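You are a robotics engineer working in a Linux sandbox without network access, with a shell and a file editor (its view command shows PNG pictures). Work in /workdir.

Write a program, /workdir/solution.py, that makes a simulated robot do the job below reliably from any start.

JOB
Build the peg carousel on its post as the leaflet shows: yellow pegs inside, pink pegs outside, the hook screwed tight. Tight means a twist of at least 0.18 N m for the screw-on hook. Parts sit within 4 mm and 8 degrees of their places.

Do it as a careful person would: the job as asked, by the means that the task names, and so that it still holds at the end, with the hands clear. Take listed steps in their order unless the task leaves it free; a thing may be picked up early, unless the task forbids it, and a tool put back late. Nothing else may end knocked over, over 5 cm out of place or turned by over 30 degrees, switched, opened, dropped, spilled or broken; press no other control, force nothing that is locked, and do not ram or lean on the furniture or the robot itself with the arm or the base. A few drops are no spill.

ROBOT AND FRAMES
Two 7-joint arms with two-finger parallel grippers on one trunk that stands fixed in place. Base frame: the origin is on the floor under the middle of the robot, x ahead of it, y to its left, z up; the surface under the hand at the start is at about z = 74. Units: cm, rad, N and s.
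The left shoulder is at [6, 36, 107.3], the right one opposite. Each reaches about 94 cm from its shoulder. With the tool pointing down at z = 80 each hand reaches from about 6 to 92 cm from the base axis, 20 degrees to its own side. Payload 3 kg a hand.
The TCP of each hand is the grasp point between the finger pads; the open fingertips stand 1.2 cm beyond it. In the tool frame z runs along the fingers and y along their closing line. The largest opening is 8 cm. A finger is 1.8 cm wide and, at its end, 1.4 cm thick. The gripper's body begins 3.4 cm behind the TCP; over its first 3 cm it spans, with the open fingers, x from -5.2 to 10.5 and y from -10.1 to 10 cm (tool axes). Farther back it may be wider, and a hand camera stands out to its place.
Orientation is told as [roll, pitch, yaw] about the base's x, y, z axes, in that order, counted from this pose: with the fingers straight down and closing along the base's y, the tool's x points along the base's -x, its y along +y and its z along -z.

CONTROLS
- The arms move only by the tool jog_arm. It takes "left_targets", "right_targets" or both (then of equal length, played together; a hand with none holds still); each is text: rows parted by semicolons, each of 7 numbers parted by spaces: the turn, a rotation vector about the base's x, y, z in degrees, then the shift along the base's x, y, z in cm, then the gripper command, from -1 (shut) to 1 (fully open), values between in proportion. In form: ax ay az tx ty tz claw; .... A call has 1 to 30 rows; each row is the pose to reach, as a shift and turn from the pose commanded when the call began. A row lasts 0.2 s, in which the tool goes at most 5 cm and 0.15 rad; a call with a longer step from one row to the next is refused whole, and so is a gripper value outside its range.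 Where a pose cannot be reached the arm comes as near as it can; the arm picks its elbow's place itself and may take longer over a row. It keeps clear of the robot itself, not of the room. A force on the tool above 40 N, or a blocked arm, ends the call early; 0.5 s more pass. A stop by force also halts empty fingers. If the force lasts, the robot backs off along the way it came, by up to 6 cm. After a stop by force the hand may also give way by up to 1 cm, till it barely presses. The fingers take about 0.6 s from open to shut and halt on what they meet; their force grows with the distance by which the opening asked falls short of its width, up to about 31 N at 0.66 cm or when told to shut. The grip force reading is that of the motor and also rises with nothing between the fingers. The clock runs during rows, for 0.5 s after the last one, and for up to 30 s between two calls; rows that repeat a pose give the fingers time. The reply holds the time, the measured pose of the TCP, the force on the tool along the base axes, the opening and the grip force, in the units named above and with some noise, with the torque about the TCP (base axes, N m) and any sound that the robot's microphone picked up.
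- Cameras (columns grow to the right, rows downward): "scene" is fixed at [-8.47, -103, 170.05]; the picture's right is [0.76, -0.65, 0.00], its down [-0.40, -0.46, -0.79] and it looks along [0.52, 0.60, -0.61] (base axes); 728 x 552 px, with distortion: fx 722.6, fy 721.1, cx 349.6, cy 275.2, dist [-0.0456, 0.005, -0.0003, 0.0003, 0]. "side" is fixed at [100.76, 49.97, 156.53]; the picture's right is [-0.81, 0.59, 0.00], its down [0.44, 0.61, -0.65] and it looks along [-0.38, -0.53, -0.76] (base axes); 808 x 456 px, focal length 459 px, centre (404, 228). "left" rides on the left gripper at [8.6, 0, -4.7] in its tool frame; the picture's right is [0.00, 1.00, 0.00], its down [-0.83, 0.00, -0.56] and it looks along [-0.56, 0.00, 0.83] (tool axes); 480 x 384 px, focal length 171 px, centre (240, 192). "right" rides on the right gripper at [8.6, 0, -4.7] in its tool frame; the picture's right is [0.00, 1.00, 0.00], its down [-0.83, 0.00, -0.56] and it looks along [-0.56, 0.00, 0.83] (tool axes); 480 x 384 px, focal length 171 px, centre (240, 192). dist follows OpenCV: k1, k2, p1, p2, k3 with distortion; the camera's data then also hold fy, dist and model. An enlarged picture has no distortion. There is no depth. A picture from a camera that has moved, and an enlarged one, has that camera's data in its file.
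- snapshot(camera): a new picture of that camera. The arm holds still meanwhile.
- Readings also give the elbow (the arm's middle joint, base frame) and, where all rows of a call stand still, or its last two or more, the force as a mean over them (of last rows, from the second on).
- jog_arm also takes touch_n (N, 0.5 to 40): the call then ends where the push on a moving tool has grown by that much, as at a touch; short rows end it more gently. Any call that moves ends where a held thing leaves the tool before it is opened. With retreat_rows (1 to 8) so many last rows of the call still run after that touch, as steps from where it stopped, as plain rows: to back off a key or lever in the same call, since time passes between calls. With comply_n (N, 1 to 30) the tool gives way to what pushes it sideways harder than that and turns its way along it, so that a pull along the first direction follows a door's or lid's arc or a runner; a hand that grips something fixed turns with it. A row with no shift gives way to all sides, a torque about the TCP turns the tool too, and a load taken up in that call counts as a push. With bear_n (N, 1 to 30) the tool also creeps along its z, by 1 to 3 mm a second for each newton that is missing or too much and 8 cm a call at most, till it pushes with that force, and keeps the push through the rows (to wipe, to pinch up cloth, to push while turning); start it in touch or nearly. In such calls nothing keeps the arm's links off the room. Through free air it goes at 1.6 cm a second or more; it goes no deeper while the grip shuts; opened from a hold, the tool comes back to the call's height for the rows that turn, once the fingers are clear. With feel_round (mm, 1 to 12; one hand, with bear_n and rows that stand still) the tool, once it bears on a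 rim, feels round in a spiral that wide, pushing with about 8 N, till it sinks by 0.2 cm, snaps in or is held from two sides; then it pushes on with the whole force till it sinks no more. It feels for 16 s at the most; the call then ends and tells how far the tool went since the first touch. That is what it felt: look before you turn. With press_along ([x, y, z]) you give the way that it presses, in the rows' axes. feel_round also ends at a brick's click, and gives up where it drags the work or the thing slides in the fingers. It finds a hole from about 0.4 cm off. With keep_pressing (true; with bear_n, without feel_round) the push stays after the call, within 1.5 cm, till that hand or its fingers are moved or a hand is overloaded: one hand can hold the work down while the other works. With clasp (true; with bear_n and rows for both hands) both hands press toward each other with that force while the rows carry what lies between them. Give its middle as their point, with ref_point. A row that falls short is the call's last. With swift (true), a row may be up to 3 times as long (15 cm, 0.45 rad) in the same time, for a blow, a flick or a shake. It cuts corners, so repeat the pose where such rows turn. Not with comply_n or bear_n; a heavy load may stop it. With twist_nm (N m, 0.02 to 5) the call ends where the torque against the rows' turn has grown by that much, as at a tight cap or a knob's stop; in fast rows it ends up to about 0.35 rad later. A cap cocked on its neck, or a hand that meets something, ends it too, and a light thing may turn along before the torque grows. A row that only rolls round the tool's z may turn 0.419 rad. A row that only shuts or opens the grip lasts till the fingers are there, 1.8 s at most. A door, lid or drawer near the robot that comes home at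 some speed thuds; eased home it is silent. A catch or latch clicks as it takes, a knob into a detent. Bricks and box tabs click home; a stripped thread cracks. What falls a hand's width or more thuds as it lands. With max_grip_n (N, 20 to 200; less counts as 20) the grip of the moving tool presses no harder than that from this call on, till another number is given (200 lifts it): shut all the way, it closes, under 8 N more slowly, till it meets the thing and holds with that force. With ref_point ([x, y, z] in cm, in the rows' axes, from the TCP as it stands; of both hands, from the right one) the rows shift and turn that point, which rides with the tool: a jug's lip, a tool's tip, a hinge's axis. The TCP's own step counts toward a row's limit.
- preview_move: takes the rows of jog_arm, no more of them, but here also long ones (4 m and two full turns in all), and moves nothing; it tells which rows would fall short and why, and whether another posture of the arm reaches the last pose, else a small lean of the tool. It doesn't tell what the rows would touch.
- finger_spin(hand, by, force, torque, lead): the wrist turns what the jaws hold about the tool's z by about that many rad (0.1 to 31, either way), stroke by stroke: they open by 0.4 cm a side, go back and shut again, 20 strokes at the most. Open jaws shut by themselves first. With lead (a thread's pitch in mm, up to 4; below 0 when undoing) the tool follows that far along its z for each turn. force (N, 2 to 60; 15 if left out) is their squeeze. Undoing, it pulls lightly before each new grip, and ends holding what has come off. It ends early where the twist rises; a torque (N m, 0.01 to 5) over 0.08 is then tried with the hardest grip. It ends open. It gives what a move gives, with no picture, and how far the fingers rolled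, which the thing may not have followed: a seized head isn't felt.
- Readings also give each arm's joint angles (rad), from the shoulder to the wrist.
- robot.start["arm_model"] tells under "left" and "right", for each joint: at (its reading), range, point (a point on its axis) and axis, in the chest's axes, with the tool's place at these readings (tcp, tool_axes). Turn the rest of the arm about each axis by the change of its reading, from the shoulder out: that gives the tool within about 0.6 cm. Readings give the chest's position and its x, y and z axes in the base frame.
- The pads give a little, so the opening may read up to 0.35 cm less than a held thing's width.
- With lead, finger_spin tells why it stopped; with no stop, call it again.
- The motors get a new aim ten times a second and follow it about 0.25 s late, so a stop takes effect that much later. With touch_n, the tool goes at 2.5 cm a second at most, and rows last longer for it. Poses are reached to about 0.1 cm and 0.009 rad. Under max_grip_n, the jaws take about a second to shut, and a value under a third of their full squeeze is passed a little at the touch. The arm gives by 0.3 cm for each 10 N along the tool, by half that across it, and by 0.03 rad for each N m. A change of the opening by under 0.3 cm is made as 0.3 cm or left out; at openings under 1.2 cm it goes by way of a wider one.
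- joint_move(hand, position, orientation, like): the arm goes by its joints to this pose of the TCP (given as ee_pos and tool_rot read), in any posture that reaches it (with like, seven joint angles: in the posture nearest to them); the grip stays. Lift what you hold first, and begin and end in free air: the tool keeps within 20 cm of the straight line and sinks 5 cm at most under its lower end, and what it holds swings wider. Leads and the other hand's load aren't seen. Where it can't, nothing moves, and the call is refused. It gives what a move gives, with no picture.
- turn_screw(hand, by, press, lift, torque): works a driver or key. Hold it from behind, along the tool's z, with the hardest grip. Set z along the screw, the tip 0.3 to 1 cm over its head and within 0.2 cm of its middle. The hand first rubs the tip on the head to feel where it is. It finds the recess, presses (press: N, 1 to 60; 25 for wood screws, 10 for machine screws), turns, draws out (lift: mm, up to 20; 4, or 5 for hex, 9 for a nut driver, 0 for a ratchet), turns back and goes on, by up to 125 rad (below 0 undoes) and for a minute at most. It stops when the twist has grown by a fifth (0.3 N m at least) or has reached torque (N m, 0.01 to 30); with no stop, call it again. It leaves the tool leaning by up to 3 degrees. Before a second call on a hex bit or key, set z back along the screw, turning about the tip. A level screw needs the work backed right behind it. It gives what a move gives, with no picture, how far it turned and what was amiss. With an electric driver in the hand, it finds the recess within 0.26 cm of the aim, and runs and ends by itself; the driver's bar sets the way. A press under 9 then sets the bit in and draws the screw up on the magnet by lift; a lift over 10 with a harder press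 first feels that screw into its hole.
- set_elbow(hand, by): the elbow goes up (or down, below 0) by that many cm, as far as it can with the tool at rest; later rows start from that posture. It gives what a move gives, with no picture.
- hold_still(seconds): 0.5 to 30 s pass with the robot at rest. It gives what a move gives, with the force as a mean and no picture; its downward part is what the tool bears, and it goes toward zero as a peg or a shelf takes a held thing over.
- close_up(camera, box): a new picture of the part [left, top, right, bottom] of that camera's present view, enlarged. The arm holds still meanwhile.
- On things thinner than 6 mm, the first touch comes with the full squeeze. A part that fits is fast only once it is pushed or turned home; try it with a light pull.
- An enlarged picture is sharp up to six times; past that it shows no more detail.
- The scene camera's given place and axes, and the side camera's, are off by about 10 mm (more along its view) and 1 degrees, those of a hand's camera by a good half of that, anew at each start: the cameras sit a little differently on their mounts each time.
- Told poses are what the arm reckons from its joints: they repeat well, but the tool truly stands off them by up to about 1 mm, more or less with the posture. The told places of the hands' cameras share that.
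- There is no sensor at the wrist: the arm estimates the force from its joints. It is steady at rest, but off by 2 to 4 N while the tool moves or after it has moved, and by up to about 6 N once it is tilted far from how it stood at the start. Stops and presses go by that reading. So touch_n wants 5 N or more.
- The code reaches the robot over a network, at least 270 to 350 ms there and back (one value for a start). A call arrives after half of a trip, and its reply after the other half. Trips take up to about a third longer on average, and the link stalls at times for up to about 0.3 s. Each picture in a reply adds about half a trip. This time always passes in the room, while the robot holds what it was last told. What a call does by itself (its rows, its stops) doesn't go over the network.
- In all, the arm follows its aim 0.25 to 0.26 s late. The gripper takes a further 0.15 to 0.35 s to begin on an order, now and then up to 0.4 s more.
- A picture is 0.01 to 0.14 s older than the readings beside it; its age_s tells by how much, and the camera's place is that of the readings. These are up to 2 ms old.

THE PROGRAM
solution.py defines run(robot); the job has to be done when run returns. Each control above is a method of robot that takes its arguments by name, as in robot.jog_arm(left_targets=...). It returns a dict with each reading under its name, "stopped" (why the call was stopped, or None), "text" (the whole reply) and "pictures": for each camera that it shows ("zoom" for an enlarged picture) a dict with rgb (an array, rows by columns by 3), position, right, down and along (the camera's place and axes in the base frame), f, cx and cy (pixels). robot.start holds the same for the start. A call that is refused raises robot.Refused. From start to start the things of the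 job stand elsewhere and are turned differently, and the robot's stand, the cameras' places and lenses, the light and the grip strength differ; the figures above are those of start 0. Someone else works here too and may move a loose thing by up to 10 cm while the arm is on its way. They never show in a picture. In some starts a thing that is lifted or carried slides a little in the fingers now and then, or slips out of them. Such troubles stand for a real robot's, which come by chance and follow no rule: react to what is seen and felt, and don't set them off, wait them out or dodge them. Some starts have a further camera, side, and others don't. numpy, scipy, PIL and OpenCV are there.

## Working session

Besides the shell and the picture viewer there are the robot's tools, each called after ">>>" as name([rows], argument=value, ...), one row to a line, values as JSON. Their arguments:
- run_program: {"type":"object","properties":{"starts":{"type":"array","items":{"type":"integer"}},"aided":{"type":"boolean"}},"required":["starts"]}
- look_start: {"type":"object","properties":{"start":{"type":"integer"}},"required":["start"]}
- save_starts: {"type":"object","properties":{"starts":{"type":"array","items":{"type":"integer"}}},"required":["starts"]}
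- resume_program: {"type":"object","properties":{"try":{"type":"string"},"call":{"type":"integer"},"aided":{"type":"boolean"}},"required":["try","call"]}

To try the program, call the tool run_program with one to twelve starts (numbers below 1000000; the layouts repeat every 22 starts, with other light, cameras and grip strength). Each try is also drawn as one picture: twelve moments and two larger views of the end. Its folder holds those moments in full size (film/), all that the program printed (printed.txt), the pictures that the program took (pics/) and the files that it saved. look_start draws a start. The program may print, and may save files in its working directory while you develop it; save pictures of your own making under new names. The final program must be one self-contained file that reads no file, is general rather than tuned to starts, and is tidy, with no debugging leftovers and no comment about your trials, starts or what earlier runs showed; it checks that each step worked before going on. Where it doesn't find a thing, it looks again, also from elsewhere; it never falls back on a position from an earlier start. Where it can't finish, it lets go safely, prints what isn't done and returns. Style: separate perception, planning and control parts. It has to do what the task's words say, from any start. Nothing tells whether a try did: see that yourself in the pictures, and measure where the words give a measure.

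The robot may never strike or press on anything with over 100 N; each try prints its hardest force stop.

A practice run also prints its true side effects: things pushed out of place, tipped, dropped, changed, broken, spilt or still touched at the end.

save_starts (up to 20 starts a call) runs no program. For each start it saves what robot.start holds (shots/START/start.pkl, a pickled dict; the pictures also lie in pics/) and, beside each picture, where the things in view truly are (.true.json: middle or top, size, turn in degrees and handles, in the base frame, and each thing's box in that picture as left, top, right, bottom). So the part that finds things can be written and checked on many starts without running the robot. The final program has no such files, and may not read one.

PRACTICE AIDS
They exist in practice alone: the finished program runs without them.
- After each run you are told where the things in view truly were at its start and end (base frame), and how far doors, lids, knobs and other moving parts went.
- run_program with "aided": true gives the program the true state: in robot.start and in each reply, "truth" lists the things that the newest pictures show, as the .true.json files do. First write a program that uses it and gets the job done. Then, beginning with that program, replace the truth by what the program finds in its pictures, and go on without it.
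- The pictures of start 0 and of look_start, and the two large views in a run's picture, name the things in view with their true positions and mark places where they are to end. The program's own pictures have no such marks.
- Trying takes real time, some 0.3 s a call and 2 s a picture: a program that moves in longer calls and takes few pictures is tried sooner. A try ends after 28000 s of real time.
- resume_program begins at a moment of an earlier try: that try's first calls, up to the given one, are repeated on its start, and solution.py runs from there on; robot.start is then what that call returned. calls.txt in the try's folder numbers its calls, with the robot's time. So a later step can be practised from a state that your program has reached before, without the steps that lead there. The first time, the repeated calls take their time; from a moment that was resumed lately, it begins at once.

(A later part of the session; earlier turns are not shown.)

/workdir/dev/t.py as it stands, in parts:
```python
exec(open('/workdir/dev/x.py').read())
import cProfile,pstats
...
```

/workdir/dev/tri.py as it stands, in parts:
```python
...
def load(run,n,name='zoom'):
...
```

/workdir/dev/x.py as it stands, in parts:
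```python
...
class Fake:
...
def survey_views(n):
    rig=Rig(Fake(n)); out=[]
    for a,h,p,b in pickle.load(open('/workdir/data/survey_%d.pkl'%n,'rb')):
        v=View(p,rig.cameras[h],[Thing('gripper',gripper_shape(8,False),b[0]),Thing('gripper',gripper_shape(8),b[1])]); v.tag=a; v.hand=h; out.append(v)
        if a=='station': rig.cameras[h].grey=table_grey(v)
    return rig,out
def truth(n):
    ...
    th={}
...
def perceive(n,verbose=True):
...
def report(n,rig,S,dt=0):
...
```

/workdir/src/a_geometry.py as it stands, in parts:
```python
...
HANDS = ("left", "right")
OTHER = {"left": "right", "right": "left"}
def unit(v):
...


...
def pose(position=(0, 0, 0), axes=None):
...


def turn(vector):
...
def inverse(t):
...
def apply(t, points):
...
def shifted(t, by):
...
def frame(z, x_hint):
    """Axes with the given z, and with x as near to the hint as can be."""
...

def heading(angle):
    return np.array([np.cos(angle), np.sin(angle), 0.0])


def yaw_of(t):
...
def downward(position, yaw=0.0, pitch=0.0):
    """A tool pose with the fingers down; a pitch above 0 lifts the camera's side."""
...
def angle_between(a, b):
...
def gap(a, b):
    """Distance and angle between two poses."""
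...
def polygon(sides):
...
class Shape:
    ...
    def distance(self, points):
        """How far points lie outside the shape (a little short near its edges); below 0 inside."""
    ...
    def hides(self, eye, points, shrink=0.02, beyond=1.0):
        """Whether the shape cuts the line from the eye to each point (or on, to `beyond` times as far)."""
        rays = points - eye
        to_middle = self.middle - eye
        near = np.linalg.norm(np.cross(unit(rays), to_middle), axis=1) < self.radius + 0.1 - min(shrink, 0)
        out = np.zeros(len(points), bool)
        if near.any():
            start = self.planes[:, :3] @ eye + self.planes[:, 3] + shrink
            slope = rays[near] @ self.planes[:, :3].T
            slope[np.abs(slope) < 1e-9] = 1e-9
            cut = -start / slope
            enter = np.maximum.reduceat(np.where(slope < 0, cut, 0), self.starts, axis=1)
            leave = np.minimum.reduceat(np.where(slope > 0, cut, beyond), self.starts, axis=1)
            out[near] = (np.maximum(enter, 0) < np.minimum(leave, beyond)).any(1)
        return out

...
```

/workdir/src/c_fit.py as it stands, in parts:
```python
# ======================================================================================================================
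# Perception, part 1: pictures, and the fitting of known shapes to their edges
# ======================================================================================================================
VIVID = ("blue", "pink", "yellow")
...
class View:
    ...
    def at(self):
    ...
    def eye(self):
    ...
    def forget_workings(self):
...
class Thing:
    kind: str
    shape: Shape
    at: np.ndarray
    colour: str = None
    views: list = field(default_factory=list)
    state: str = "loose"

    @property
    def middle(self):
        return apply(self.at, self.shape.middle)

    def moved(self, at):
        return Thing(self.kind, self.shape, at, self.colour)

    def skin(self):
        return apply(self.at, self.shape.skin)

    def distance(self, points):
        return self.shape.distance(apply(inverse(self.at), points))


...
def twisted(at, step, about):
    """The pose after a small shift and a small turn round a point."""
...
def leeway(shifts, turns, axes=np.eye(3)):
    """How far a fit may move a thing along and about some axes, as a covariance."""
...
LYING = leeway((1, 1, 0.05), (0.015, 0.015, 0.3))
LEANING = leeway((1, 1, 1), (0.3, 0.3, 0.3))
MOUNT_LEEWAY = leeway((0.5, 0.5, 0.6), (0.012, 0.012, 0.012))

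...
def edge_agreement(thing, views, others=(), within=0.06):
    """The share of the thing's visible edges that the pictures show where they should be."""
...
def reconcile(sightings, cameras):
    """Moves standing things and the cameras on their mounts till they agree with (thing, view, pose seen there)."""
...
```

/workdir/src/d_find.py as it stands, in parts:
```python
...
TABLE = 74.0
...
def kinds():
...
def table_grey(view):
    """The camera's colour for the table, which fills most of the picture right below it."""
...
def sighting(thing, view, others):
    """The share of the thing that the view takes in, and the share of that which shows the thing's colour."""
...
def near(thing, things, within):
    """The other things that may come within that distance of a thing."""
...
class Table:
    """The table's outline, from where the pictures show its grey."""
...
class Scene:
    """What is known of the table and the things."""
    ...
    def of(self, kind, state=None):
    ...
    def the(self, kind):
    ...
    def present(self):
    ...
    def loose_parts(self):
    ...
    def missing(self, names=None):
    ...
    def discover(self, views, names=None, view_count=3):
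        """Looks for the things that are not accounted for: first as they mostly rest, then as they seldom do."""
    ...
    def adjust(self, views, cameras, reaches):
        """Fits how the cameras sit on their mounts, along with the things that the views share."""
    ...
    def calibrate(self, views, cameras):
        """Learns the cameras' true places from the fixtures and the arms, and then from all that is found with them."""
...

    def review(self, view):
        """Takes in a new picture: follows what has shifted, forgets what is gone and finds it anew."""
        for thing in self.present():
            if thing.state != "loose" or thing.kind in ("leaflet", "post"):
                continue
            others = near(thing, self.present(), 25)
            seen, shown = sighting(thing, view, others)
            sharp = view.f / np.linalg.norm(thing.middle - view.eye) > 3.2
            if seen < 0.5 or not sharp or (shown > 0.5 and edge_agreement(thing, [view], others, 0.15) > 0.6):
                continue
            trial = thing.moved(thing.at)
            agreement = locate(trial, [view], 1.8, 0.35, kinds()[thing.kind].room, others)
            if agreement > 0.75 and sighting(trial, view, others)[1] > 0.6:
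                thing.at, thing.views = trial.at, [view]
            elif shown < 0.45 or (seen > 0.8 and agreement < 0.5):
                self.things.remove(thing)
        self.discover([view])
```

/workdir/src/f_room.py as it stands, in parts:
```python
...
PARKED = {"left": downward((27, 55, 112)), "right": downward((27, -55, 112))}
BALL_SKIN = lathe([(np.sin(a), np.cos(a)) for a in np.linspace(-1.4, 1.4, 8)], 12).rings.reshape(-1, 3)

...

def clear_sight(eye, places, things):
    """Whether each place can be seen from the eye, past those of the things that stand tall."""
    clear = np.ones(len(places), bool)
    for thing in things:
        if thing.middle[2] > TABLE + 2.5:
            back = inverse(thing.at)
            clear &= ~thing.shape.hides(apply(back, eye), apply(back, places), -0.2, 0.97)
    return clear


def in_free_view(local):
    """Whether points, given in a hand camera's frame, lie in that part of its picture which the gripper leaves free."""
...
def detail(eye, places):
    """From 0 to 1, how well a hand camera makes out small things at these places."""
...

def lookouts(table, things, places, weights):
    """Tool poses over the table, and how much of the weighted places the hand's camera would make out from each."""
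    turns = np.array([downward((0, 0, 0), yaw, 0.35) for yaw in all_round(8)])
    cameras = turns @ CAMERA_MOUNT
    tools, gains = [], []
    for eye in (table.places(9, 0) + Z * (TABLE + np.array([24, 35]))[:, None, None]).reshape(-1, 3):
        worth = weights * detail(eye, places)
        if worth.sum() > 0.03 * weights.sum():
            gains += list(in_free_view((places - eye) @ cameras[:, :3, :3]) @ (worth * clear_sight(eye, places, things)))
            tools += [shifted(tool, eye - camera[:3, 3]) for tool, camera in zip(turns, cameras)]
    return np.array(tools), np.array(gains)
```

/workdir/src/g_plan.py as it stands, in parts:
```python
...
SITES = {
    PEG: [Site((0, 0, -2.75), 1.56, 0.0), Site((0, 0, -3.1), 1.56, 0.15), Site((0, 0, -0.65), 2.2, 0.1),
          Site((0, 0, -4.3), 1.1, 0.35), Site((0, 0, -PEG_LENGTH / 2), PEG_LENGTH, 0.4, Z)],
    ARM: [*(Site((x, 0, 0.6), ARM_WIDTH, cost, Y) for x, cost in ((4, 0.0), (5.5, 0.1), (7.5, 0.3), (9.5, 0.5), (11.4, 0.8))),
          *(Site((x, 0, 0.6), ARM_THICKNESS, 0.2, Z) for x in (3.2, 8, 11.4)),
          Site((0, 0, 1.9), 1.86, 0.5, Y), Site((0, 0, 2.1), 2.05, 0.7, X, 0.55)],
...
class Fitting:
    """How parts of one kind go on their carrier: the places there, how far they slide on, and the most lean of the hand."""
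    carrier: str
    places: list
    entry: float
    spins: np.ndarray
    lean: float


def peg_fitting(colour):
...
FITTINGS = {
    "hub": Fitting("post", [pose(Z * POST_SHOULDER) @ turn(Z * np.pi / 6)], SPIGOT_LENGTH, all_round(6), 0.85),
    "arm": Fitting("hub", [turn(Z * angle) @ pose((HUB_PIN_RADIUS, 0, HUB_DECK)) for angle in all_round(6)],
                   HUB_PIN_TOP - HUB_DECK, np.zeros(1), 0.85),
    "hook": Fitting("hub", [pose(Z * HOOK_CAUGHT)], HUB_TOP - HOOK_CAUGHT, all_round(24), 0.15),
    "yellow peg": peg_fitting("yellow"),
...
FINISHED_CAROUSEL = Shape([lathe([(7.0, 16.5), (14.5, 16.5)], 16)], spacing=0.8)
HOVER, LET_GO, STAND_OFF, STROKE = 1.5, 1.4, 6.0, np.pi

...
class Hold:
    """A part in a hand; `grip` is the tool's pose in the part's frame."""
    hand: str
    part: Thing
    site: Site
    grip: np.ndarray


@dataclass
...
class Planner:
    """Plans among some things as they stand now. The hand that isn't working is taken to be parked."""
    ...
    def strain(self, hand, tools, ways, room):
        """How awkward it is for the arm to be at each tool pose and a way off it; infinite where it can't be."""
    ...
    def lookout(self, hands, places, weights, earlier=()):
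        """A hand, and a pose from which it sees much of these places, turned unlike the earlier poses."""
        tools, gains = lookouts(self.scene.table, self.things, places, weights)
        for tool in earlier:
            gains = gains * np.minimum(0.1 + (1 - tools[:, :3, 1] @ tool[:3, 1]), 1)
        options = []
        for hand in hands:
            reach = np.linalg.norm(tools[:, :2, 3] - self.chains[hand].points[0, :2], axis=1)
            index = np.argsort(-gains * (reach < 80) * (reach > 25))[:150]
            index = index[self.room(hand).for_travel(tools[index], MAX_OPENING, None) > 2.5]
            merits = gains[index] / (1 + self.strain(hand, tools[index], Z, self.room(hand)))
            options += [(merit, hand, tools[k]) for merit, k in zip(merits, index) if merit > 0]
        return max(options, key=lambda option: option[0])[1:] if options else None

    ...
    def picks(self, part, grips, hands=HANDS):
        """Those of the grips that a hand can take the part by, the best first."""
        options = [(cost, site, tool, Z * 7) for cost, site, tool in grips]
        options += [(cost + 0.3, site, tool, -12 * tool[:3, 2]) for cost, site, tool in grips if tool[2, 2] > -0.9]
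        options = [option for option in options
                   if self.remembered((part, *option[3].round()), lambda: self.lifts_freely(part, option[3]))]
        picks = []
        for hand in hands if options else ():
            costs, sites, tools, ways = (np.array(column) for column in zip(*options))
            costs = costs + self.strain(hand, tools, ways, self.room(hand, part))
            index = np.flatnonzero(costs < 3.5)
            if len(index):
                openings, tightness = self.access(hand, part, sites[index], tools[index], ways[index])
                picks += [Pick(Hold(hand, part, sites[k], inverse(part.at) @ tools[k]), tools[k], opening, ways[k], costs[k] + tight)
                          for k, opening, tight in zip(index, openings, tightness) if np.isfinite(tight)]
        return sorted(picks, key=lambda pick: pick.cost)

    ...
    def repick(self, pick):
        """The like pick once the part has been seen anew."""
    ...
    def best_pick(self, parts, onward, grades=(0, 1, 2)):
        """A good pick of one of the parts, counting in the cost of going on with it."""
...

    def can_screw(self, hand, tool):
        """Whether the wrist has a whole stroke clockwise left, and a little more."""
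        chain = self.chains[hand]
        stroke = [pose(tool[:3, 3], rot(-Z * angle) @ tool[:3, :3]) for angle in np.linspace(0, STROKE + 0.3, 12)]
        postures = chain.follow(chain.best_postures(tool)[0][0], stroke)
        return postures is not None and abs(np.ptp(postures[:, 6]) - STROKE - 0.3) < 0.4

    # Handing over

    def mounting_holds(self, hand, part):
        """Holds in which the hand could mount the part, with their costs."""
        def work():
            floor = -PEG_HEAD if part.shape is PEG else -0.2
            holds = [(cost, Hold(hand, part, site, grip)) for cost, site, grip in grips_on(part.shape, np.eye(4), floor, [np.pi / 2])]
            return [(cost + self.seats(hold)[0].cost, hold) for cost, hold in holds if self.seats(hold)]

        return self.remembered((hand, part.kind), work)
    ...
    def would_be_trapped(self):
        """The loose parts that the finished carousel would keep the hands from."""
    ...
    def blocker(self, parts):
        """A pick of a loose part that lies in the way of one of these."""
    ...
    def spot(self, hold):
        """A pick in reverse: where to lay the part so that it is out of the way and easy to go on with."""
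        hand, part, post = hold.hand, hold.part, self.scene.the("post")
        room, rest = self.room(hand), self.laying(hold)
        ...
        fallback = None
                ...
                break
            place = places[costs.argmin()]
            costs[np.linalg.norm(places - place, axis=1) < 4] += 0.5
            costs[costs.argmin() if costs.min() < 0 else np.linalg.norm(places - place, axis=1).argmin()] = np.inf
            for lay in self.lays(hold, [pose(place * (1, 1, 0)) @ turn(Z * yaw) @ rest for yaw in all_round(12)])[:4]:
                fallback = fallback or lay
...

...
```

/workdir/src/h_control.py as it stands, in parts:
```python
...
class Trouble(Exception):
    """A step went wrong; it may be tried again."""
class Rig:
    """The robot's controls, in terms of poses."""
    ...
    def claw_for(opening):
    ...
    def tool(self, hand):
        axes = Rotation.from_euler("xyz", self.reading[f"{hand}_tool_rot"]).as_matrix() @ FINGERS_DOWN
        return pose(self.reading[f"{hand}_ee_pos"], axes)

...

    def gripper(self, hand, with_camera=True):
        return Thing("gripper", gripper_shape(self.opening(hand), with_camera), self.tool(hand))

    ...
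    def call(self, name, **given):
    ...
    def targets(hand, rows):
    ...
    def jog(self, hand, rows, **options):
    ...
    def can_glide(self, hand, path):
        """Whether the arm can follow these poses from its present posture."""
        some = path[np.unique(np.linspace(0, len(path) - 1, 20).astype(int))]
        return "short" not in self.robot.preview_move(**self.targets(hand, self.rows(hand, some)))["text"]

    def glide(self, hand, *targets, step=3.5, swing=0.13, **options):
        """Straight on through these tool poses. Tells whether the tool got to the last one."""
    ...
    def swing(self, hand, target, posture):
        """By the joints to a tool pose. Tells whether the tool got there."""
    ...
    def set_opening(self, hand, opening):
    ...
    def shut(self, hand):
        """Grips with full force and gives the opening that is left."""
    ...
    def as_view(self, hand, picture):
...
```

```bash
cd /workdir
python3 - <<'EOF'
p='/workdir/src/a_geometry.py'; s=open(p).read()
s=s.replace('''def heading(angle):''','''def spun(at, like):
    """The pose turned about its own z till it is as much like another as can be."""
    return pose(at[:3, 3], frame(at[:3, 2], like[:3, 0]))


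def heading(angle):''')
open(p,'w').write(s)

p='/workdir/src/c_fit.py'; s=open(p).read()
s=s.replace('''        out = np.zeros(len(points), bool)
        for thing in (*self.blockers, *things):
            back = inverse(thing.at)
            out |= thing.shape.hides(apply(back, self.eye), apply(back, points), -grow, 0.99)
        return out
''','''        out, eye, things = np.zeros(len(points), bool), self.eye, (*self.blockers, *things)
        if len(points) and things:
            middles = np.array([thing.middle for thing in things]) - eye
            off_line = (middles ** 2).sum(1) - np.maximum(unit(points - eye) @ middles.T, 0).max(0) ** 2
            for thing in itertools.compress(things, off_line < np.array([thing.shape.radius + 0.3 for thing in things]) ** 2):
                back = inverse(thing.at)
                out |= thing.shape.hides(apply(back, eye), apply(back, points), -grow, 0.99)
        return out
''')
s=s.replace('''LEANING = leeway((1, 1, 1), (0.3, 0.3, 0.3))
''','''PROPPED = leeway((1, 1, 0.15), (0.04, 0.04, 0.3))
LEANING = leeway((1, 1, 1), (0.3, 0.3, 0.3))
''')
s=s.replace('''    state: str = "loose"
''','''    state: str = "loose"
    mishaps: list = field(default_factory=list)
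''')
open(p,'w').write(s)

p='/workdir/src/d_find.py'; s=open(p).read()
a=s.index('    def review(')
s=s[:a]+'''    def whereabouts(self, middle, spread):
        """Places on the table where parts may lie, weighted by their nearness to a point."""
        places = self.table.places(2.5, 0) + Z * (TABLE + 0.8)
        places = places[(self.the("rack").distance(places + Z * 4.8) > 0) & (places[:, 0] < self.the("leaflet").at[0, 3] + 4)]
        return places, 1 / (1 + (np.linalg.norm((places - middle)[:, :2], axis=1) / spread) ** 4)

    def refit(self, thing, views, shift, angle, room, also=()):
        """Looks for the thing close to where it should be, and moves it there if it is seen."""
        others = [*near(thing, self.present(), 20), *also]
        trial = thing.moved(thing.at)
        agreement = locate(trial, views, shift, angle, room, others, rolls=kinds()[thing.kind].rolls)
        coloured = thing.colour not in VIVID or max(sighting(trial, view, others)[1] for view in views) > 0.6
        if agreement > 0.68 and coloured:
            thing.at, thing.views = trial.at, views
        return agreement > 0.68 and coloured

    def see_in_hand(self, part, tool, views):
        """The same for a held part, which can only have slid and swung between the pads."""
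        trial, room = part.moved(part.at), leeway((0.6, 0.08, 0.6), (0.04, 0.25, 0.03), tool[:3, :3])
        agreement = locate(trial, views, 1.8, 0.4, room, pivot=tool @ turn(X * np.pi / 2), rolls=kinds()[part.kind].rolls)
        if agreement > 0.6:
            part.at = trial.at
        return agreement > 0.6

    def review(self, view, also=()):
        """Takes in a new picture: follows what has shifted, forgets what is gone and finds it anew."""
        for thing in [*self.loose_parts(), *self.of("rack")]:
            others = [*near(thing, self.present(), 20), *also]
            seen, shown = sighting(thing, view, others)
            sharp = view.f / np.linalg.norm(thing.middle - view.eye) > 3.5
            if seen < 0.6 or not sharp or (shown > 0.5 and edge_agreement(thing, [view], others, 0.15) > 0.62):
                continue
            if not self.refit(thing, [view], 1.8, 0.35, kinds()[thing.kind].room, also) and (shown < 0.45 or seen > 0.9):
                self.things.remove(thing)
        self.discover([view])
'''
open(p,'w').write(s)

p='/workdir/src/f_room.py'; s=open(p).read()
s=s.replace('''BALL_SKIN =''','''STATIONS = [{"left": downward((55, 20, 112), 0, 0.25), "right": downward((55, -34, 112), 0, 0.25)},
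            {"left": downward((50, 24, 114), -0.8, 0.3), "right": downward((50, -30, 114), 0.8, 0.3)},
            {"left": downward((64, 12, 113), 0.5, 0.3), "right": downward((64, -40, 113), -0.5, 0.3)}]
BALL_SKIN =''')
s=s.replace('''def lookouts(''','''def made_out(view, places, things):
    """From 0 to 1, how well a picture has shown each place."""
    return detail(view.eye, places) * clear_sight(view.eye, places, things) * in_free_view(apply(inverse(view.at), places))


def lookouts(''')
s=s.replace('''def clear_sight(''','''def milestones(postures):
    """Indices of some of the postures, near enough each other for the joints to go straight from one to the next."""
    travelled = np.r_[0, np.abs(np.diff(postures, axis=0)).max(1).cumsum()] // 0.5
    return [*np.flatnonzero(np.diff(travelled)), len(postures) - 1]


def clear_sight(''')
open(p,'w').write(s)

p='/workdir/src/g_plan.py'; s=open(p).read()
s=s.replace("np.argsort(-gains * (reach < 80) * (reach > 25))[:150]","np.argsort(-gains * (reach < 74) * (reach > 25))[:150]")
s=s.replace('''            costs = costs + self.strain(hand, tools, ways, self.room(hand, part))
''','''            costs = costs + self.strain(hand, tools, ways, self.room(hand, part))
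            for failed in part.mishaps:
                costs += 0.6 * (np.abs(tools - failed).max((1, 2)) < 0.3)
''')
open(p,'w').write(s)
EOF
cat > src/i_skills.py <<'EOF'


class Worker:
    """The robot's skills. Each checks its own outcome, and raises Trouble with the hand in free air if that is bad."""

    def __init__(self, robot):
        self.rig, self.scene = Rig(robot), Scene()
        self.hold, self.last_seen = None, None

    def planner(self):
        return Planner(self.rig, self.scene)

    # Moving

    def travel(self, hand, target, opening=None):
        """Through free air to a pose; an empty hand's jaws go to the opening on the way."""
        rig = self.rig
        route = self.planner().route(hand, target, max(opening or 0, rig.opening(hand)), self.hold)
        if route is None:
            raise Trouble(f"the {hand} hand has no free way")
        path, postures = route
        if opening:
            rig.claws[hand] = rig.claw_for(opening)
        if rig.can_glide(hand, path):
            arrived = rig.glide(hand, *path)
        else:
            arrived = all(rig.swing(hand, path[k], postures[k]) for k in milestones(postures))
        self.feel_hold()
        if not arrived:
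            raise Trouble(f"the {hand} hand didn't get to its goal ({rig.stopped or 'out of reach'})")
        if opening and abs(rig.opening(hand) - opening) > 0.3:
            rig.set_opening(hand, opening)

    def park(self, hand):
        if gap(self.rig.tool(hand), PARKED[hand])[0] > 2:
            self.travel(hand, PARKED[hand])

    def go_to_work(self, hand, target, opening=None):
        self.park(OTHER[hand])
        self.travel(hand, target, opening)

    # Looking

    def survey(self):
        """Finds the table and the fixtures from high up, and then the parts and the cameras' true places from nearer."""
        rig, scene = self.rig, self.scene
        views = [rig.as_view(hand, rig.robot.start["pictures"][hand]) for hand in HANDS]
        for stations in STATIONS:
            for hand in sorted(HANDS, key=lambda hand: -abs(rig.tool(OTHER[hand])[1, 3] - stations[hand][1, 3])):
                self.travel(hand, stations[hand])
            views += [rig.view(hand) for hand in HANDS]
            for view in views[-2:]:
                view.camera.grey = table_grey(view)
            scene.table = Table(views)
            scene.discover(views, scene.FIXTURES, 1)
            if not scene.missing(scene.FIXTURES):
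                break
        else:
            raise Trouble("the post, the rack and the leaflet can't all be found")
        post = scene.the("post")
        places, weights = scene.whereabouts(post.middle, 36)
        unseen = weights
        for hand in HANDS:
            earlier, unseen = [], np.maximum(unseen, 0.3 * weights)
            for _ in range(3):
                views.append(self.look_out([hand], places, unseen, earlier)[1])
                unseen = unseen * (1 - 0.75 * made_out(views[-1], places, scene.things))
        views.append(self.close_look(post, POST_SHOULDER + SPIGOT_LENGTH))
        scene.calibrate(views, list(rig.cameras.values()))
        scene.discover(views)
        for view in views:
            view.forget_workings()

    def look_out(self, hands, places, weights, earlier, zoom=()):
        """Takes one of the hands to where it sees much of the weighted places, and gives it with its picture."""
        lookout = self.planner().lookout(hands, places, weights, earlier)
        if lookout is None:
            raise Trouble("there is no place to look from")
        hand, tool = lookout
        self.go_to_work(hand, tool, MAX_OPENING)
        earlier.append(tool)
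        return hand, self.rig.view(hand, *zoom)

    def close_look(self, thing, height, radius=7.5, earlier=None):
        """An enlarged picture of a thing from above."""
        ring = thing.at[:3, 3] + Z * height + polygon(8) @ np.eye(2, 3) * 0.6 * radius
        return self.look_out(HANDS, ring, np.ones(8), [] if earlier is None else earlier, (thing.middle, radius))[1]

    def search(self):
        """Looks for what is missing, first where it was last seen and then ever farther round."""
        scene, views, earlier = self.scene, [], []
        middle = scene.the("post").middle if self.last_seen is None else self.last_seen
        unseen = 1.0
        for spread in (12, 14, 18, 24, 30, 40, 50, 60, 70, 80):
            if not scene.missing():
                break
            places, weights = scene.whereabouts(middle, spread)
            views.append(self.look_out(HANDS, places, weights * unseen, earlier[-1:])[1])
            earlier.append(views[-1].blockers[0].at)
            scene.review(views[-1])
            scene.discover(views[-4:])
            unseen = unseen * (1 - 0.8 * made_out(views[-1], places, scene.things))

    def look_at(self, hand, part):
        """Sees exactly where a loose part lies, from the hand above it."""
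        view = self.rig.view(hand, part.middle, part.shape.radius + 3.5)
        if not self.scene.refit(part, [view], 1.0, 0.25, PROPPED):
            self.forget(part)
            self.scene.review(self.rig.view(hand))
            raise Trouble(f"the {part.kind} isn't where it was")
        self.scene.review(view)

    def forget(self, part):
        self.last_seen = part.middle
        self.scene.things.remove(part)

    # Holding

    def carried(self):
        """The held part, at the pose that the tool gives it."""
        hold = self.hold
        hold.part.at = self.rig.tool(hold.hand) @ inverse(hold.grip)
        return hold.part

    def feel_hold(self):
        """Gives the held part up for lost if the jaws have shut on nothing."""
        hold = self.hold
        if hold and self.rig.stopped and self.rig.force_on_pads(hold.hand):
            self.rig.call("hold_still", seconds=1)
        if hold and self.rig.opening(hold.hand) < 0.4:
            self.forget(self.carried())
            self.hold = None
            self.rig.set_opening(hold.hand, min(hold.site.width + LET_GO, MAX_OPENING))
            raise Trouble(f"the {hold.part.kind} isn't in the {hold.hand} hand")

    def see_hold(self, views=None):
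        """Sees how the part sits in the fingers, and tells whether that is much as it was thought to."""
        self.feel_hold()
        hold, part, tool = self.hold, self.carried(), self.rig.tool(self.hold.hand)
        before = part.at
        if not self.scene.see_in_hand(part, tool, views or [self.rig.view(hold.hand, part.middle, part.shape.radius + 2)]):
            hold.unsure = True
            raise Trouble(f"the {part.kind} can't be made out in the {hold.hand} hand")
        hold.grip = inverse(part.at) @ tool
        far, angle = gap(spun(part.at, before) if hold.site.closing is None else part.at, before)
        return far < 0.5 and angle < 0.15

    def let_go(self, way):
        """Opens the hand a little and draws it back."""
        hold, rig = self.hold, self.rig
        self.carried().state, self.hold = "loose", None
        rig.set_opening(hold.hand, min(rig.opening(hold.hand) + LET_GO, MAX_OPENING))
        rig.glide(hold.hand, shifted(rig.tool(hold.hand), way))

    def pick(self, pick):
        rig, hand, part = self.rig, pick.hold.hand, pick.hold.part
        self.go_to_work(hand, pick.hover, pick.opening)
        for _ in range(3):
            self.look_at(hand, part)
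            planned, pick = pick, self.planner().repick(pick)
            if pick is None:
                part.mishaps.append(planned.tool)
                raise Trouble(f"the {part.kind} can't be gripped as planned")
            if gap(pick.hover, rig.tool(hand))[0] < 0.8 and abs(pick.opening - planned.opening) < 0.1:
                break
            self.travel(hand, pick.hover, pick.opening)
        rig.glide(hand, pick.hover, shifted(pick.tool, unit(pick.way) * 3.5))
        if not rig.glide(hand, pick.tool, touch_n=9) and gap(rig.tool(hand), pick.tool)[0] > 0.25:
            part.mishaps.append(pick.tool)
            rig.glide(hand, pick.hover)
            self.scene.review(rig.view(hand))
            raise Trouble(f"the fingers met something on the way to the {part.kind}")
        if abs(rig.shut(hand) - pick.hold.site.width + 0.1) > 0.6:
            part.mishaps.append(pick.tool)
            rig.set_opening(hand, pick.opening)
            rig.glide(hand, pick.hover)
            self.scene.review(rig.view(hand))
            raise Trouble(f"the fingers missed the {part.kind}")
        self.hold, part.state, part.mishaps = pick.hold, "held", []
        rig.glide(hand, pick.hover)
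        self.see_hold()

    def put_down(self, lay):
        rig, hand, part = self.rig, self.hold.hand, self.hold.part
        self.go_to_work(hand, lay.hover)
        if not self.hold.unsure and not self.see_hold():
            return
        rig.glide(hand, shifted(lay.tool, Z * 3.5))
        self.feel_hold()
        rig.glide(hand, lay.tool, touch_n=7)
        self.feel_hold()
        self.let_go(lay.way)
        self.look_at(hand, part)

    def hand_over(self, other, at):
        rig, hold, part = self.rig, self.hold, self.hold.part
        back, opening = pose(-Z * STAND_OFF), min(other.site.width + LET_GO, MAX_OPENING)
        self.go_to_work(hold.hand, at @ hold.grip)
        self.travel(other.hand, at @ other.grip @ back, opening)
        if not self.see_hold([rig.view(hand, self.carried().middle, part.shape.radius + 2) for hand in HANDS]):
            return
        target = (spun(part.at, at) if other.site.closing is None else part.at) @ other.grip
        rig.glide(other.hand, target @ back, target @ pose(-Z * 2.5))
        there = rig.glide(other.hand, target, touch_n=8)
        if not there or abs(rig.shut(other.hand) - other.site.width + 0.1) > 0.4:
            rig.set_opening(other.hand, opening)
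            rig.glide(other.hand, target @ back)
            self.feel_hold()
            raise Trouble(f"the {other.hand} hand didn't get hold of the {part.kind}")
        self.let_go(-STAND_OFF * rig.tool(hold.hand)[:3, 2])
        self.hold, part.state = Hold(other.hand, part, other.site, inverse(part.at) @ rig.tool(other.hand)), "held"
        self.see_hold()

    # Mounting

    def aim(self, seat):
        """Hovers the part over its place by pictures that show both. Gives the tool's last pose, unless the part has slid."""
        rig, hold, part = self.rig, self.hold, self.hold.part
        lift, tool = Z * (FITTINGS[part.kind].entry + HOVER), seat.tool
        for _ in range(4):
            goal = seat.carrier.at @ seat.place
            view = rig.view(hold.hand, (self.carried().middle + goal[:3, 3] - Z * 2) / 2, part.shape.radius + 4.5)
            if not self.see_hold([view]):
                return None
            if not self.scene.refit(seat.carrier, [view], 0.4, 0.07, CARRYING, [part]) and seat.carrier.kind != "post":
                raise Trouble(f"the {seat.carrier.kind} can't be made out")
            goal = seat.carrier.at @ seat.place
            tool = (spun(goal, part.at) if part.shape.rolls else goal) @ hold.grip
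            far, angle = gap(shifted(tool, lift), rig.tool(hold.hand))
            rig.glide(hold.hand, shifted(tool, lift))
            if far < 0.3 and angle < 0.04:
                break
        return tool

    def mount(self, seat):
        rig, hand, part = self.rig, self.hold.hand, self.hold.part
        fitting = FITTINGS[part.kind]
        hover = shifted(seat.tool, Z * (fitting.entry + HOVER))
        self.go_to_work(hand, shifted(hover, Z * 0.7))
        tool = self.aim(seat)
        if tool is None:
            return
        rig.glide(hand, shifted(tool, -Z * 0.2), touch_n=fitting.push)
        self.feel_hold()
        if rig.tool(hand)[2, 3] - tool[2, 3] > 0.35:
            rig.call("jog_arm", **rig.targets(hand, rig.rows(hand, [rig.tool(hand)] * 2)),
                     bear_n=fitting.push, feel_round=4, press_along=[0, 0, -1])
            self.feel_hold()
        if rig.tool(hand)[2, 3] - tool[2, 3] > 0.35:
            rig.glide(hand, shifted(rig.tool(hand), Z * (hover[2, 3] - rig.tool(hand)[2, 3])))
            raise Trouble(f"the {part.kind} doesn't go on")
        if part.shape is HOOK:
            self.stroke(hand, STROKE, bear_n=4)
        self.let_go(Z * 5)
        self.check_mounted(hand, part, seat.carrier.at @ seat.place)

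    def check_mounted(self, hand, part, goal):
        view = self.rig.view(hand, part.middle, part.shape.radius + 2)
        if not self.scene.refit(part, [view], 0.4, 0.1, SETTLING):
            self.forget(part)
            raise Trouble(f"the {part.kind} isn't seen in its place")
        if np.linalg.norm(part.at[:3, 3] - goal[:3, 3]) > 0.5 or angle_between(part.at[:3, 2], goal[:3, 2]) > 0.14:
            raise Trouble(f"the {part.kind} doesn't sit home")
        part.state = "mounted"

    # Screwing

    def round_post(self, hand, angle, swing, lead=0.0):
        """Poses that turn the tool clockwise about the hub's axis, and sink it by `lead` for each whole turn."""
        axis, tool = self.scene.the("hub").at[:3, 3], self.rig.tool(hand)
        angles = np.linspace(0, angle, 2 + int(abs(angle) / swing))[1:]
        return [shifted(twisted(tool, np.r_[0, 0, 0, -Z * a], axis), -Z * lead * a / (2 * np.pi)) for a in angles]

    def stroke(self, hand, angle, swing=0.13, **options):
        rows = self.rig.rows(hand, self.round_post(hand, angle, swing, HOOK_PITCH))
        self.rig.jog(hand, rows, **options)

    def grip_hook(self):
        """Puts the open fingers round the top of the mounted hook, with a whole stroke ahead. Gives the hand."""
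        rig, hook = self.rig, self.scene.the("hook")
        options = self.planner().screwing_grips(hook)
        if not options:
            raise Trouble("no hand can turn the hook")
        hand, tool = options[0]
        self.go_to_work(hand, shifted(tool, Z * 5), SCREW_OPENING)
        if not self.scene.refit(hook, [rig.view(hand, hook.middle, 6)], 0.3, 0.3, SETTLING):
            raise Trouble("the hook can't be made out")
        tool = min((tool for _, tool in self.planner().screwing_grips(hook, [hand])), key=lambda at: gap(at, tool)[1], default=tool)
        rig.glide(hand, shifted(tool, Z * 5))
        if not rig.glide(hand, tool, touch_n=8):
            rig.glide(hand, shifted(tool, Z * 5))
            raise Trouble("the fingers met the hook")
        return hand

    def screw_hook(self):
        """Turns the hook half a turn at a time till the twist rises, and then bit by bit till it is well tight."""
        rig, hook = self.rig, self.scene.the("hook")
        hand = self.grip_hook()
        start, tight = rig.tool(hand), False
        for _ in range(12):
            slack = rig.twist(hand)
            if not 0.4 < rig.shut(hand) < 1.3:
                break
            before, turned = rig.tool(hand), 0.0
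            while turned < STROKE - 0.05 and not tight:
                self.stroke(hand, STROKE - turned, twist_nm=0.14)
                tight = bool(rig.stopped) and self.tighten(hand, slack)
                turned = (yaw_of(start) - yaw_of(rig.tool(hand)) + 1) % (2 * np.pi) - 1
            hook.at = rig.tool(hand) @ inverse(before) @ hook.at
            rig.set_opening(hand, SCREW_OPENING)
            if tight:
                break
            rig.glide(hand, *self.round_post(hand, -turned / 2, 0.13), shifted(start, Z * (rig.tool(hand)[2, 3] - start[2, 3])))
        rig.set_opening(hand, SCREW_OPENING)
        rig.glide(hand, shifted(rig.tool(hand), Z * 6))
        self.scene.refit(hook, [rig.view(hand, hook.middle, 6)], 0.3, 0.3, SETTLING)
        if not tight or hook.at[2, 3] - self.scene.the("hub").at[2, 3] > HUB_SHOULDER + 0.3:
            raise Trouble("the hook isn't screwed down")

    def tighten(self, hand, slack):
        """Turns on in small steps as long as the twist is up. Tells whether it reached the twist wanted."""
        for _ in range(14):
            twist = self.rig.twist(hand) - slack
            if twist > TIGHT or twist < 0.08:
                break
            self.stroke(hand, 0.05)
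        return twist > TIGHT
EOF
cat > src/j_job.py <<'EOF'


# ======================================================================================================================
# The job
# ======================================================================================================================

class Job:
    """Does the leaflet's steps in their order, deciding each move from what is known just then."""
    STEPS = ("hub", "arm", "hook", "yellow peg", "pink peg")
    MOST_TROUBLES, MOST_MOVES = 12, 60

    def __init__(self, robot):
        self.worker = Worker(robot)
        self.scene = self.worker.scene
        self.surveyed = self.tight = self.checked = self.aside = False
        self.given_up_on = []

    def left(self, kind):
        return kinds()[kind].count - len(self.scene.of(kind, "mounted"))

    def undone(self):
        """What remains to be done, in words."""
        words = [f"{self.left(kind)} x {kind} to mount" for kind in self.STEPS if self.left(kind)]
        return words + ["the hook to screw tight"] * (not self.tight) + ["the last check"] * (not self.checked)

    def do(self):
        """Goes on as long as there is progress to show for the moves made and the troubles met."""
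        moves = troubles = 0
        while self.undone() and troubles < self.MOST_TROUBLES and moves < self.MOST_MOVES:
            before = self.undone()
            try:
                self.next_move()
            except Trouble as trouble:
                print(f"Trying again: {trouble}.")
                troubles += 1
            moves, troubles = (moves + 1, troubles) if self.undone() == before else (0, 0)

    def next_move(self):
        worker, scene = self.worker, self.scene
        kind = next((kind for kind in self.STEPS if self.left(kind)), None)
        if not self.surveyed:
            worker.survey()
            self.surveyed = True
        elif worker.hold:
            self.go_on(worker.hold)
        elif scene.missing() not in ([], self.given_up_on):
            worker.search()
            self.given_up_on = scene.missing()
        elif not self.left("hook") and not self.tight:
            worker.screw_hook()
            self.tight = True
        elif kind:
            worker.pick(self.choose(kind))
        else:
            self.checked = True

    def choose(self, kind):
        """The next pick: of a part that the carousel would cover, or of one to mount, or of one that is in the way."""
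        plan, parts = self.worker.planner(), self.scene.of(kind, "loose")
        if not parts:
            self.given_up_on = []
            raise Trouble(f"no {kind} is in sight")
        trapped = plan.would_be_trapped() if kind in ("hub", "arm") else []
        parts.sort(key=lambda part: np.linalg.norm(part.middle - self.scene.the("post").middle))
        self.aside = True
        pick = trapped and (plan.best_pick(trapped, lambda hold: 0) or plan.blocker(trapped))
        if not pick:
            pick = plan.best_pick(parts, plan.cost_to_mount)
            self.aside = not pick
        pick = pick or plan.best_pick(parts, lambda hold: 0) or plan.blocker(parts)
        if not pick:
            raise Trouble(f"no {kind} can be gripped")
        return pick

    def go_on(self, hold):
        """Mounts the held part, or hands it to the hand that can, or lays it where it is better placed."""
        worker, plan = self.worker, self.worker.planner()
        if not self.aside and not hold.unsure:
            seats = plan.seats(hold)
            if seats:
                return worker.mount(seats[0])
            handover = plan.handover(hold)
            if handover:
                return worker.hand_over(*handover)
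        lay = plan.spot(hold)
        if lay is None:
            raise Trouble(f"there is no room to put the {hold.part.kind} down")
        return worker.put_down(lay)

    def wind_up(self):
        """Puts down what is held and takes both hands away."""
        self.aside = True
        for _ in range(4):
            try:
                if self.worker.hold:
                    self.go_on(self.worker.hold)
                for hand in sorted(HANDS, key=lambda hand: -gap(self.worker.rig.tool(hand), PARKED[hand])[0]):
                    self.worker.park(hand)
                return
            except Trouble as trouble:
                print(f"While winding up: {trouble}.")


def run(robot):
    job = Job(robot)
    job.do()
    job.wind_up()
    print(f"Not done: {', '.join(job.undone())}." if job.undone() else "The carousel is built.")
EOF
python3 - <<'EOF'
p='/workdir/src/g_plan.py'; s=open(p).read()
s=s.replace("    site: Site\n    grip: np.ndarray\n","    site: Site\n    grip: np.ndarray\n    unsure: bool = False\n")
s=s.replace("    lean: float\n","    lean: float\n    push: float = 12.0\n")
s=s.replace("HOVER, LET_GO, STAND_OFF, STROKE = 1.5, 1.4, 6.0, np.pi","HOVER, LET_GO, STAND_OFF = 1.5, 1.4, 6.0\nSTROKE, SCREW_OPENING, TIGHT = np.pi, 6.5, 0.36")
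s=s.replace('''    # Handing over
''','''    def screwing_grips(self, hook, hands=HANDS):
        """Hands and tool poses on the mounted hook's ring from which a stroke can be made, the easiest first."""
        top = self.scene.the("hub").at[:3, 3] * (1, 1, 0) + Z * (hook.at[2, 3] + HOOK_RING_MIDDLE + HOOK_RING_RADIUS - 0.4)
        tools = np.array([downward(top, yaw_of(hook.at) + angle) for angle in (0, np.pi)])
        options = [(cost, hand, tool) for hand in hands for tool, cost in zip(tools, self.strain(hand, tools, Z * 5, self.room(hand, hook)))
                   if np.isfinite(cost) and self.can_screw(hand, tool)]
        return [option[1:] for option in sorted(options, key=lambda option: option[0])]

    # Handing over
''')
s=s.replace("            costs[costs.argmin() if costs.min() < 0 else np.linalg.norm(places - place, axis=1).argmin()] = np.inf\n","")
s=s.replace("            place = places[costs.argmin()]\n","            place, costs[costs.argmin()] = places[costs.argmin()], np.inf\n")
open(p,'w').write(s)
p='/workdir/src/c_fit.py'; s=open(p).read()
s=s.replace("MOUNT_LEEWAY =","CARRYING = leeway((0.3, 0.3, 0.03), (0.004, 0.004, 0.06))\nSETTLING = leeway((0.3, 0.3, 0.3), (0.05, 0.05, 0.1))\nMOUNT_LEEWAY =",1)
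open(p,'w').write(s)
p='/workdir/src/h_control.py'; s=open(p).read()
s=s.replace('''    def gripper(self''','''    def twist(self, hand):
        """The torque against a clockwise turn, taken at rest."""
        self.call("hold_still", seconds=0.5)
        return self.reading[f"{hand}_ft_torque"][2]

    def gripper(self''')
open(p,'w').write(s)
p='/workdir/src/i_skills.py'; s=open(p).read()
s=s.replace("if hold and self.rig.stopped and self.rig.force_on_pads(hold.hand):","if hold and self.rig.stopped:")
open(p,'w').write(s)
EOF
grep -n "^[0-9]" runs/017_start0/printed.txt | head -3 | cut -c1-330; tail -n 4 runs/017_start0/printed.txt | cut -c1-300
cat > dev/trace.py <<'EOF'
# dev wrapper: logs the skills' calls, and dumps the state before each move
import functools,traceback,copy
LOG=[]; T0=time.time()
def log(*a):
    line=' '.join(str(x) for x in a); LOG.append(line); open('log.txt','a').write(line+'\n')
CALLS=[0]
class Counted:
    def __init__(s,r): s._r=r; s.start=r.start; s.Refused=r.Refused
    def __getattr__(s,n):
        f=getattr(s._r,n)
        def g(**k):
            CALLS[0]+=1; r=f(**k)
            if r.get('stopped'): log('      stop',n,r['stopped'][:150])
            if n=='preview_move' and 'short' in r['text']: log('      preview',r['text'][:260])
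            for key in r:
                if 'sound' in key or 'hear' in key: log('      sound',r[key])
            return r
        return g
def brief(x):
    if isinstance(x,Pick): return '%s %s site%s %s tilt%.0f open%.1f cost%.2f'%(x.hold.hand,x.hold.part.kind,x.hold.site.point,x.tool[:3,3],np.degrees(angle_between(x.tool[:3,2],-Z)),x.opening,x.cost)
    if isinstance(x,Seat): return 'on %s %s tilt%.0f cost%.2f'%(x.carrier.kind,x.tool[:3,3],np.degrees(angle_between(x.tool[:3,2],-Z)),x.cost)
    if isinstance(x,Hold): return 'to %s %s'%(x.hand,x.grip[:3,3])
    if isinstance(x,np.ndarray) and x.shape==(4,4): return str(x[:3,3])
    return str(x)[:40]
def traced(cls,name):
    f=getattr(cls,name)
    def g(self,*a,**k):
        log('#%d t%.0f r%.0f'%(CALLS[0],self.rig.reading['t'],time.time()-T0),name,*[brief(x) for x in a])
        try: return f(self,*a,**k)
        except Trouble as e: log('   !!',e); raise
    setattr(cls,name,g)
for _n in ('survey','search','pick','put_down','hand_over','mount','screw_hook'): traced(Worker,_n)
_locate=locate; DETAIL=[False]
def locate(thing,views,*a,**k):
    b=thing.at; r=_locate(thing,views,*a,**k)
    if sys._getframe(1).f_code.co_name in('refit','see_in_hand'): log('      #%d %s %s agree %.2f moved %s tilt %.1f turn %.1f'%(CALLS[0],sys._getframe(1).f_code.co_name,thing.kind,r,thing.at[:3,3]-b[:3,3],np.degrees(angle_between(thing.at[:3,2],b[:3,2])),np.degrees(gap(thing.at,b)[1])))
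    return r
_tw=Rig.twist
def _twist(self,h):
    r=_tw(self,h); log('      twist %.2f yaw %.0f z %.2f open %.2f'%(r,np.degrees(self.reading[h+'_tool_rot'][2]),self.tool(h)[2,3],self.opening(h))); return r
Rig.twist=_twist
def freeze(job):
    w=job.worker; S=w.scene
    return dict(call=CALLS[0],things=[(t.kind,t.at.copy(),t.state) for t in S.things],table=S.table and (S.table.low,S.table.high),cams={h:(c.correction,c.grey) for h,c in w.rig.cameras.items()},claws=dict(w.rig.claws),
      hold=w.hold and (w.hold.hand,S.things.index(w.hold.part),SITES[w.hold.part.shape].index(w.hold.site),w.hold.grip.copy(),w.hold.unsure),flags={k:getattr(job,k) for k in('surveyed','tight','checked','aside')},last=w.last_seen,
      reading={k:v for k,v in w.rig.reading.items() if k!='pictures'})
def thaw(job,d):
    w=job.worker; S=w.scene
    S.things=[Thing(k,kinds()[k].shape,at.copy(),kinds()[k].colour,state=st) for k,at,st in d['things']]
    S.table=Table.__new__(Table); S.table.low,S.table.high=d['table']
    for h,(c,g) in d['cams'].items(): w.rig.cameras[h].correction,w.rig.cameras[h].grey=c,g
    w.rig.claws=dict(d['claws']); w.last_seen=d['last']; job.__dict__.update(d['flags'])
    if d['hold']: h,i,s,g,u=d['hold']; p=S.things[i]; w.hold=Hold(h,p,SITES[p.shape][s],g,u)
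STATES=[]
_nm=Job.next_move
class Halt(Exception): pass
STOP=[lambda job:False]
def _next(self):
    STATES.append(freeze(self)); pickle.dump(STATES,open('states.pkl','wb'))
    if STOP[0](self): raise Halt
    return _nm(self)
Job.next_move=_next
def states(run): return pickle.load(open(_g.glob('/workdir/runs/%s*/states.pkl'%run)[0],'rb'))
def dev_run(robot,resume=None):
    if resume: robot.start['pictures']=Fake(0).start['pictures']
    job=Job(Counted(robot))
    if resume: d=[s for s in states(resume[0]) if s['call']==resume[1]][-1]; thaw(job,d); CALLS[0]=d['call']
    try: job.do(); job.wind_up()
    except Halt: pass
    except Exception: print(traceback.format_exc()[-900:])
    STATES.append(freeze(job)); pickle.dump(STATES,open('states.pkl','wb'))
    print('undone',job.undone(),'real %.0f s'%(time.time()-T0))
    return job
EOF
cat > solution.py <<'EOF'
exec(open('/workdir/dev/x.py').read()); exec(open('/workdir/dev/trace.py').read())
_cal=Scene.calibrate
def cal(self,vs,cams):
    global VS; VS=vs; _cal(self,vs,cams)
Scene.calibrate=cal
def run(robot):
    STOP[0]=lambda job:job.surveyed
    job=dev_run(robot); rig=job.worker.rig
    n=[n for n in range(22) if np.allclose(Fake(n).start['left_ee_pos'],robot.start['left_ee_pos'],atol=.2)][0]
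    pickle.dump([('station' if i in(2,3) else 'x','left' if v.camera is rig.cameras['left'] else 'right',dict(rgb=v.rgb,position=v.told[:3,3],right=v.told[:3,0],down=v.told[:3,1],along=v.told[:3,2],f=v.f,cx=v.centre[0],cy=v.centre[1]),[b.at for b in v.blockers]) for i,v in enumerate(VS)],open('/workdir/data/survey_%d.pkl'%n,'wb'))
    pickle.dump(STATES[-1],open('/workdir/data/state_%d.pkl'%n,'wb'))
    report(n,rig,job.scene)
EOF
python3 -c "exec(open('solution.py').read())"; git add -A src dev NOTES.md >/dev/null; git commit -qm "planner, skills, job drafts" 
```

```text
1:0 -130.4 0.03 0.76 30.9 0.3  ["left joints allow a turn about the tool's z of: [2.443, -3.665]"] | 1 -132.2 0.09 0.76 30.9 -0.2  ["left joints allow a turn about the tool's z of: [2.269, -3.84]"] | 2 -134.2 0.01 0.76 31.1 -0.3  ["left joints allow a turn about the tool's z of: [2.269, -3.84]"] | 
2:3 -136.2 0.05 0.76 31.0 -0.6  ["left joints allow a turn about the tool's z of: [2.269, -3.84]"] | 4 -138.4 0.1 0.76 31.4 0.1  ["left joints allow a turn about the tool's z of: [2.269, -3.84]"] | 5 -140.2 0.09 0.76 31.2 -0.2  ["left joints allow a turn about the tool's z of: [2.269, -3.84]"] | 
3:6 -142.4 0.1 0.76 31.3 -0.5  ["left joints allow a turn about the tool's z of: [2.094, -4.014]"] | 7 -144.3 0.04 0.76 30.6 -0.4  ["left joints allow a turn about the tool's z of: [2.094, -4.014]"] | 8 -146.2 0.1 0.76 31.2 0.1  ["left joints allow a turn about the tool's z of: [2.094, -4.014]"] | 
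21 -171.3 0.51 0.83 31.1 0.9  ["left joints allow a turn about the tool's z of: [1.571, -4.538]"] | 22 -173.2 0.56 0.85 30.3 1.1  ["left joints allow a turn about the tool's z of: [1.571, -4.538]"] | 23 -175.1 0.67 0.9 31.1 1.4  ["left joints allow a turn about the tool's z of: [1.571, -4.538]"] | 
24 -177.1 0.72 0.94 31.0 1.4  ["left joints allow a turn about the tool's z of: [1.571, -4.538]"] | 25 -179.0 0.76 0.99 31.2 0.5  ["left joints allow a turn about the tool's z of: [1.571, -4.538]"] | 26 178.9 0.72 1.06 30.7 0.9  ["left joints allow a turn about the tool's z of: [1.396, -4.712]"] | 
27 176.8 0.74 1.1 31.4 1.1  ["left joints allow a turn about the tool's z of: [1.396, -4.712]"] | 28 174.9 0.66 1.15 31.0 0.7  ["left joints allow a turn about the tool's z of: [1.396, -4.712]"] | 29 172.7 0.67 1.2 30.9 1.2  ["left joints allow a turn about the tool's z of: [1.396, -4.712]"] | 
open 171.6 -0.11 6.46 0.0 1.3  ["left joints allow a turn about the tool's z of: [1.396, -4.712]"] | bash: git: command not found
bash: git: command not found
```

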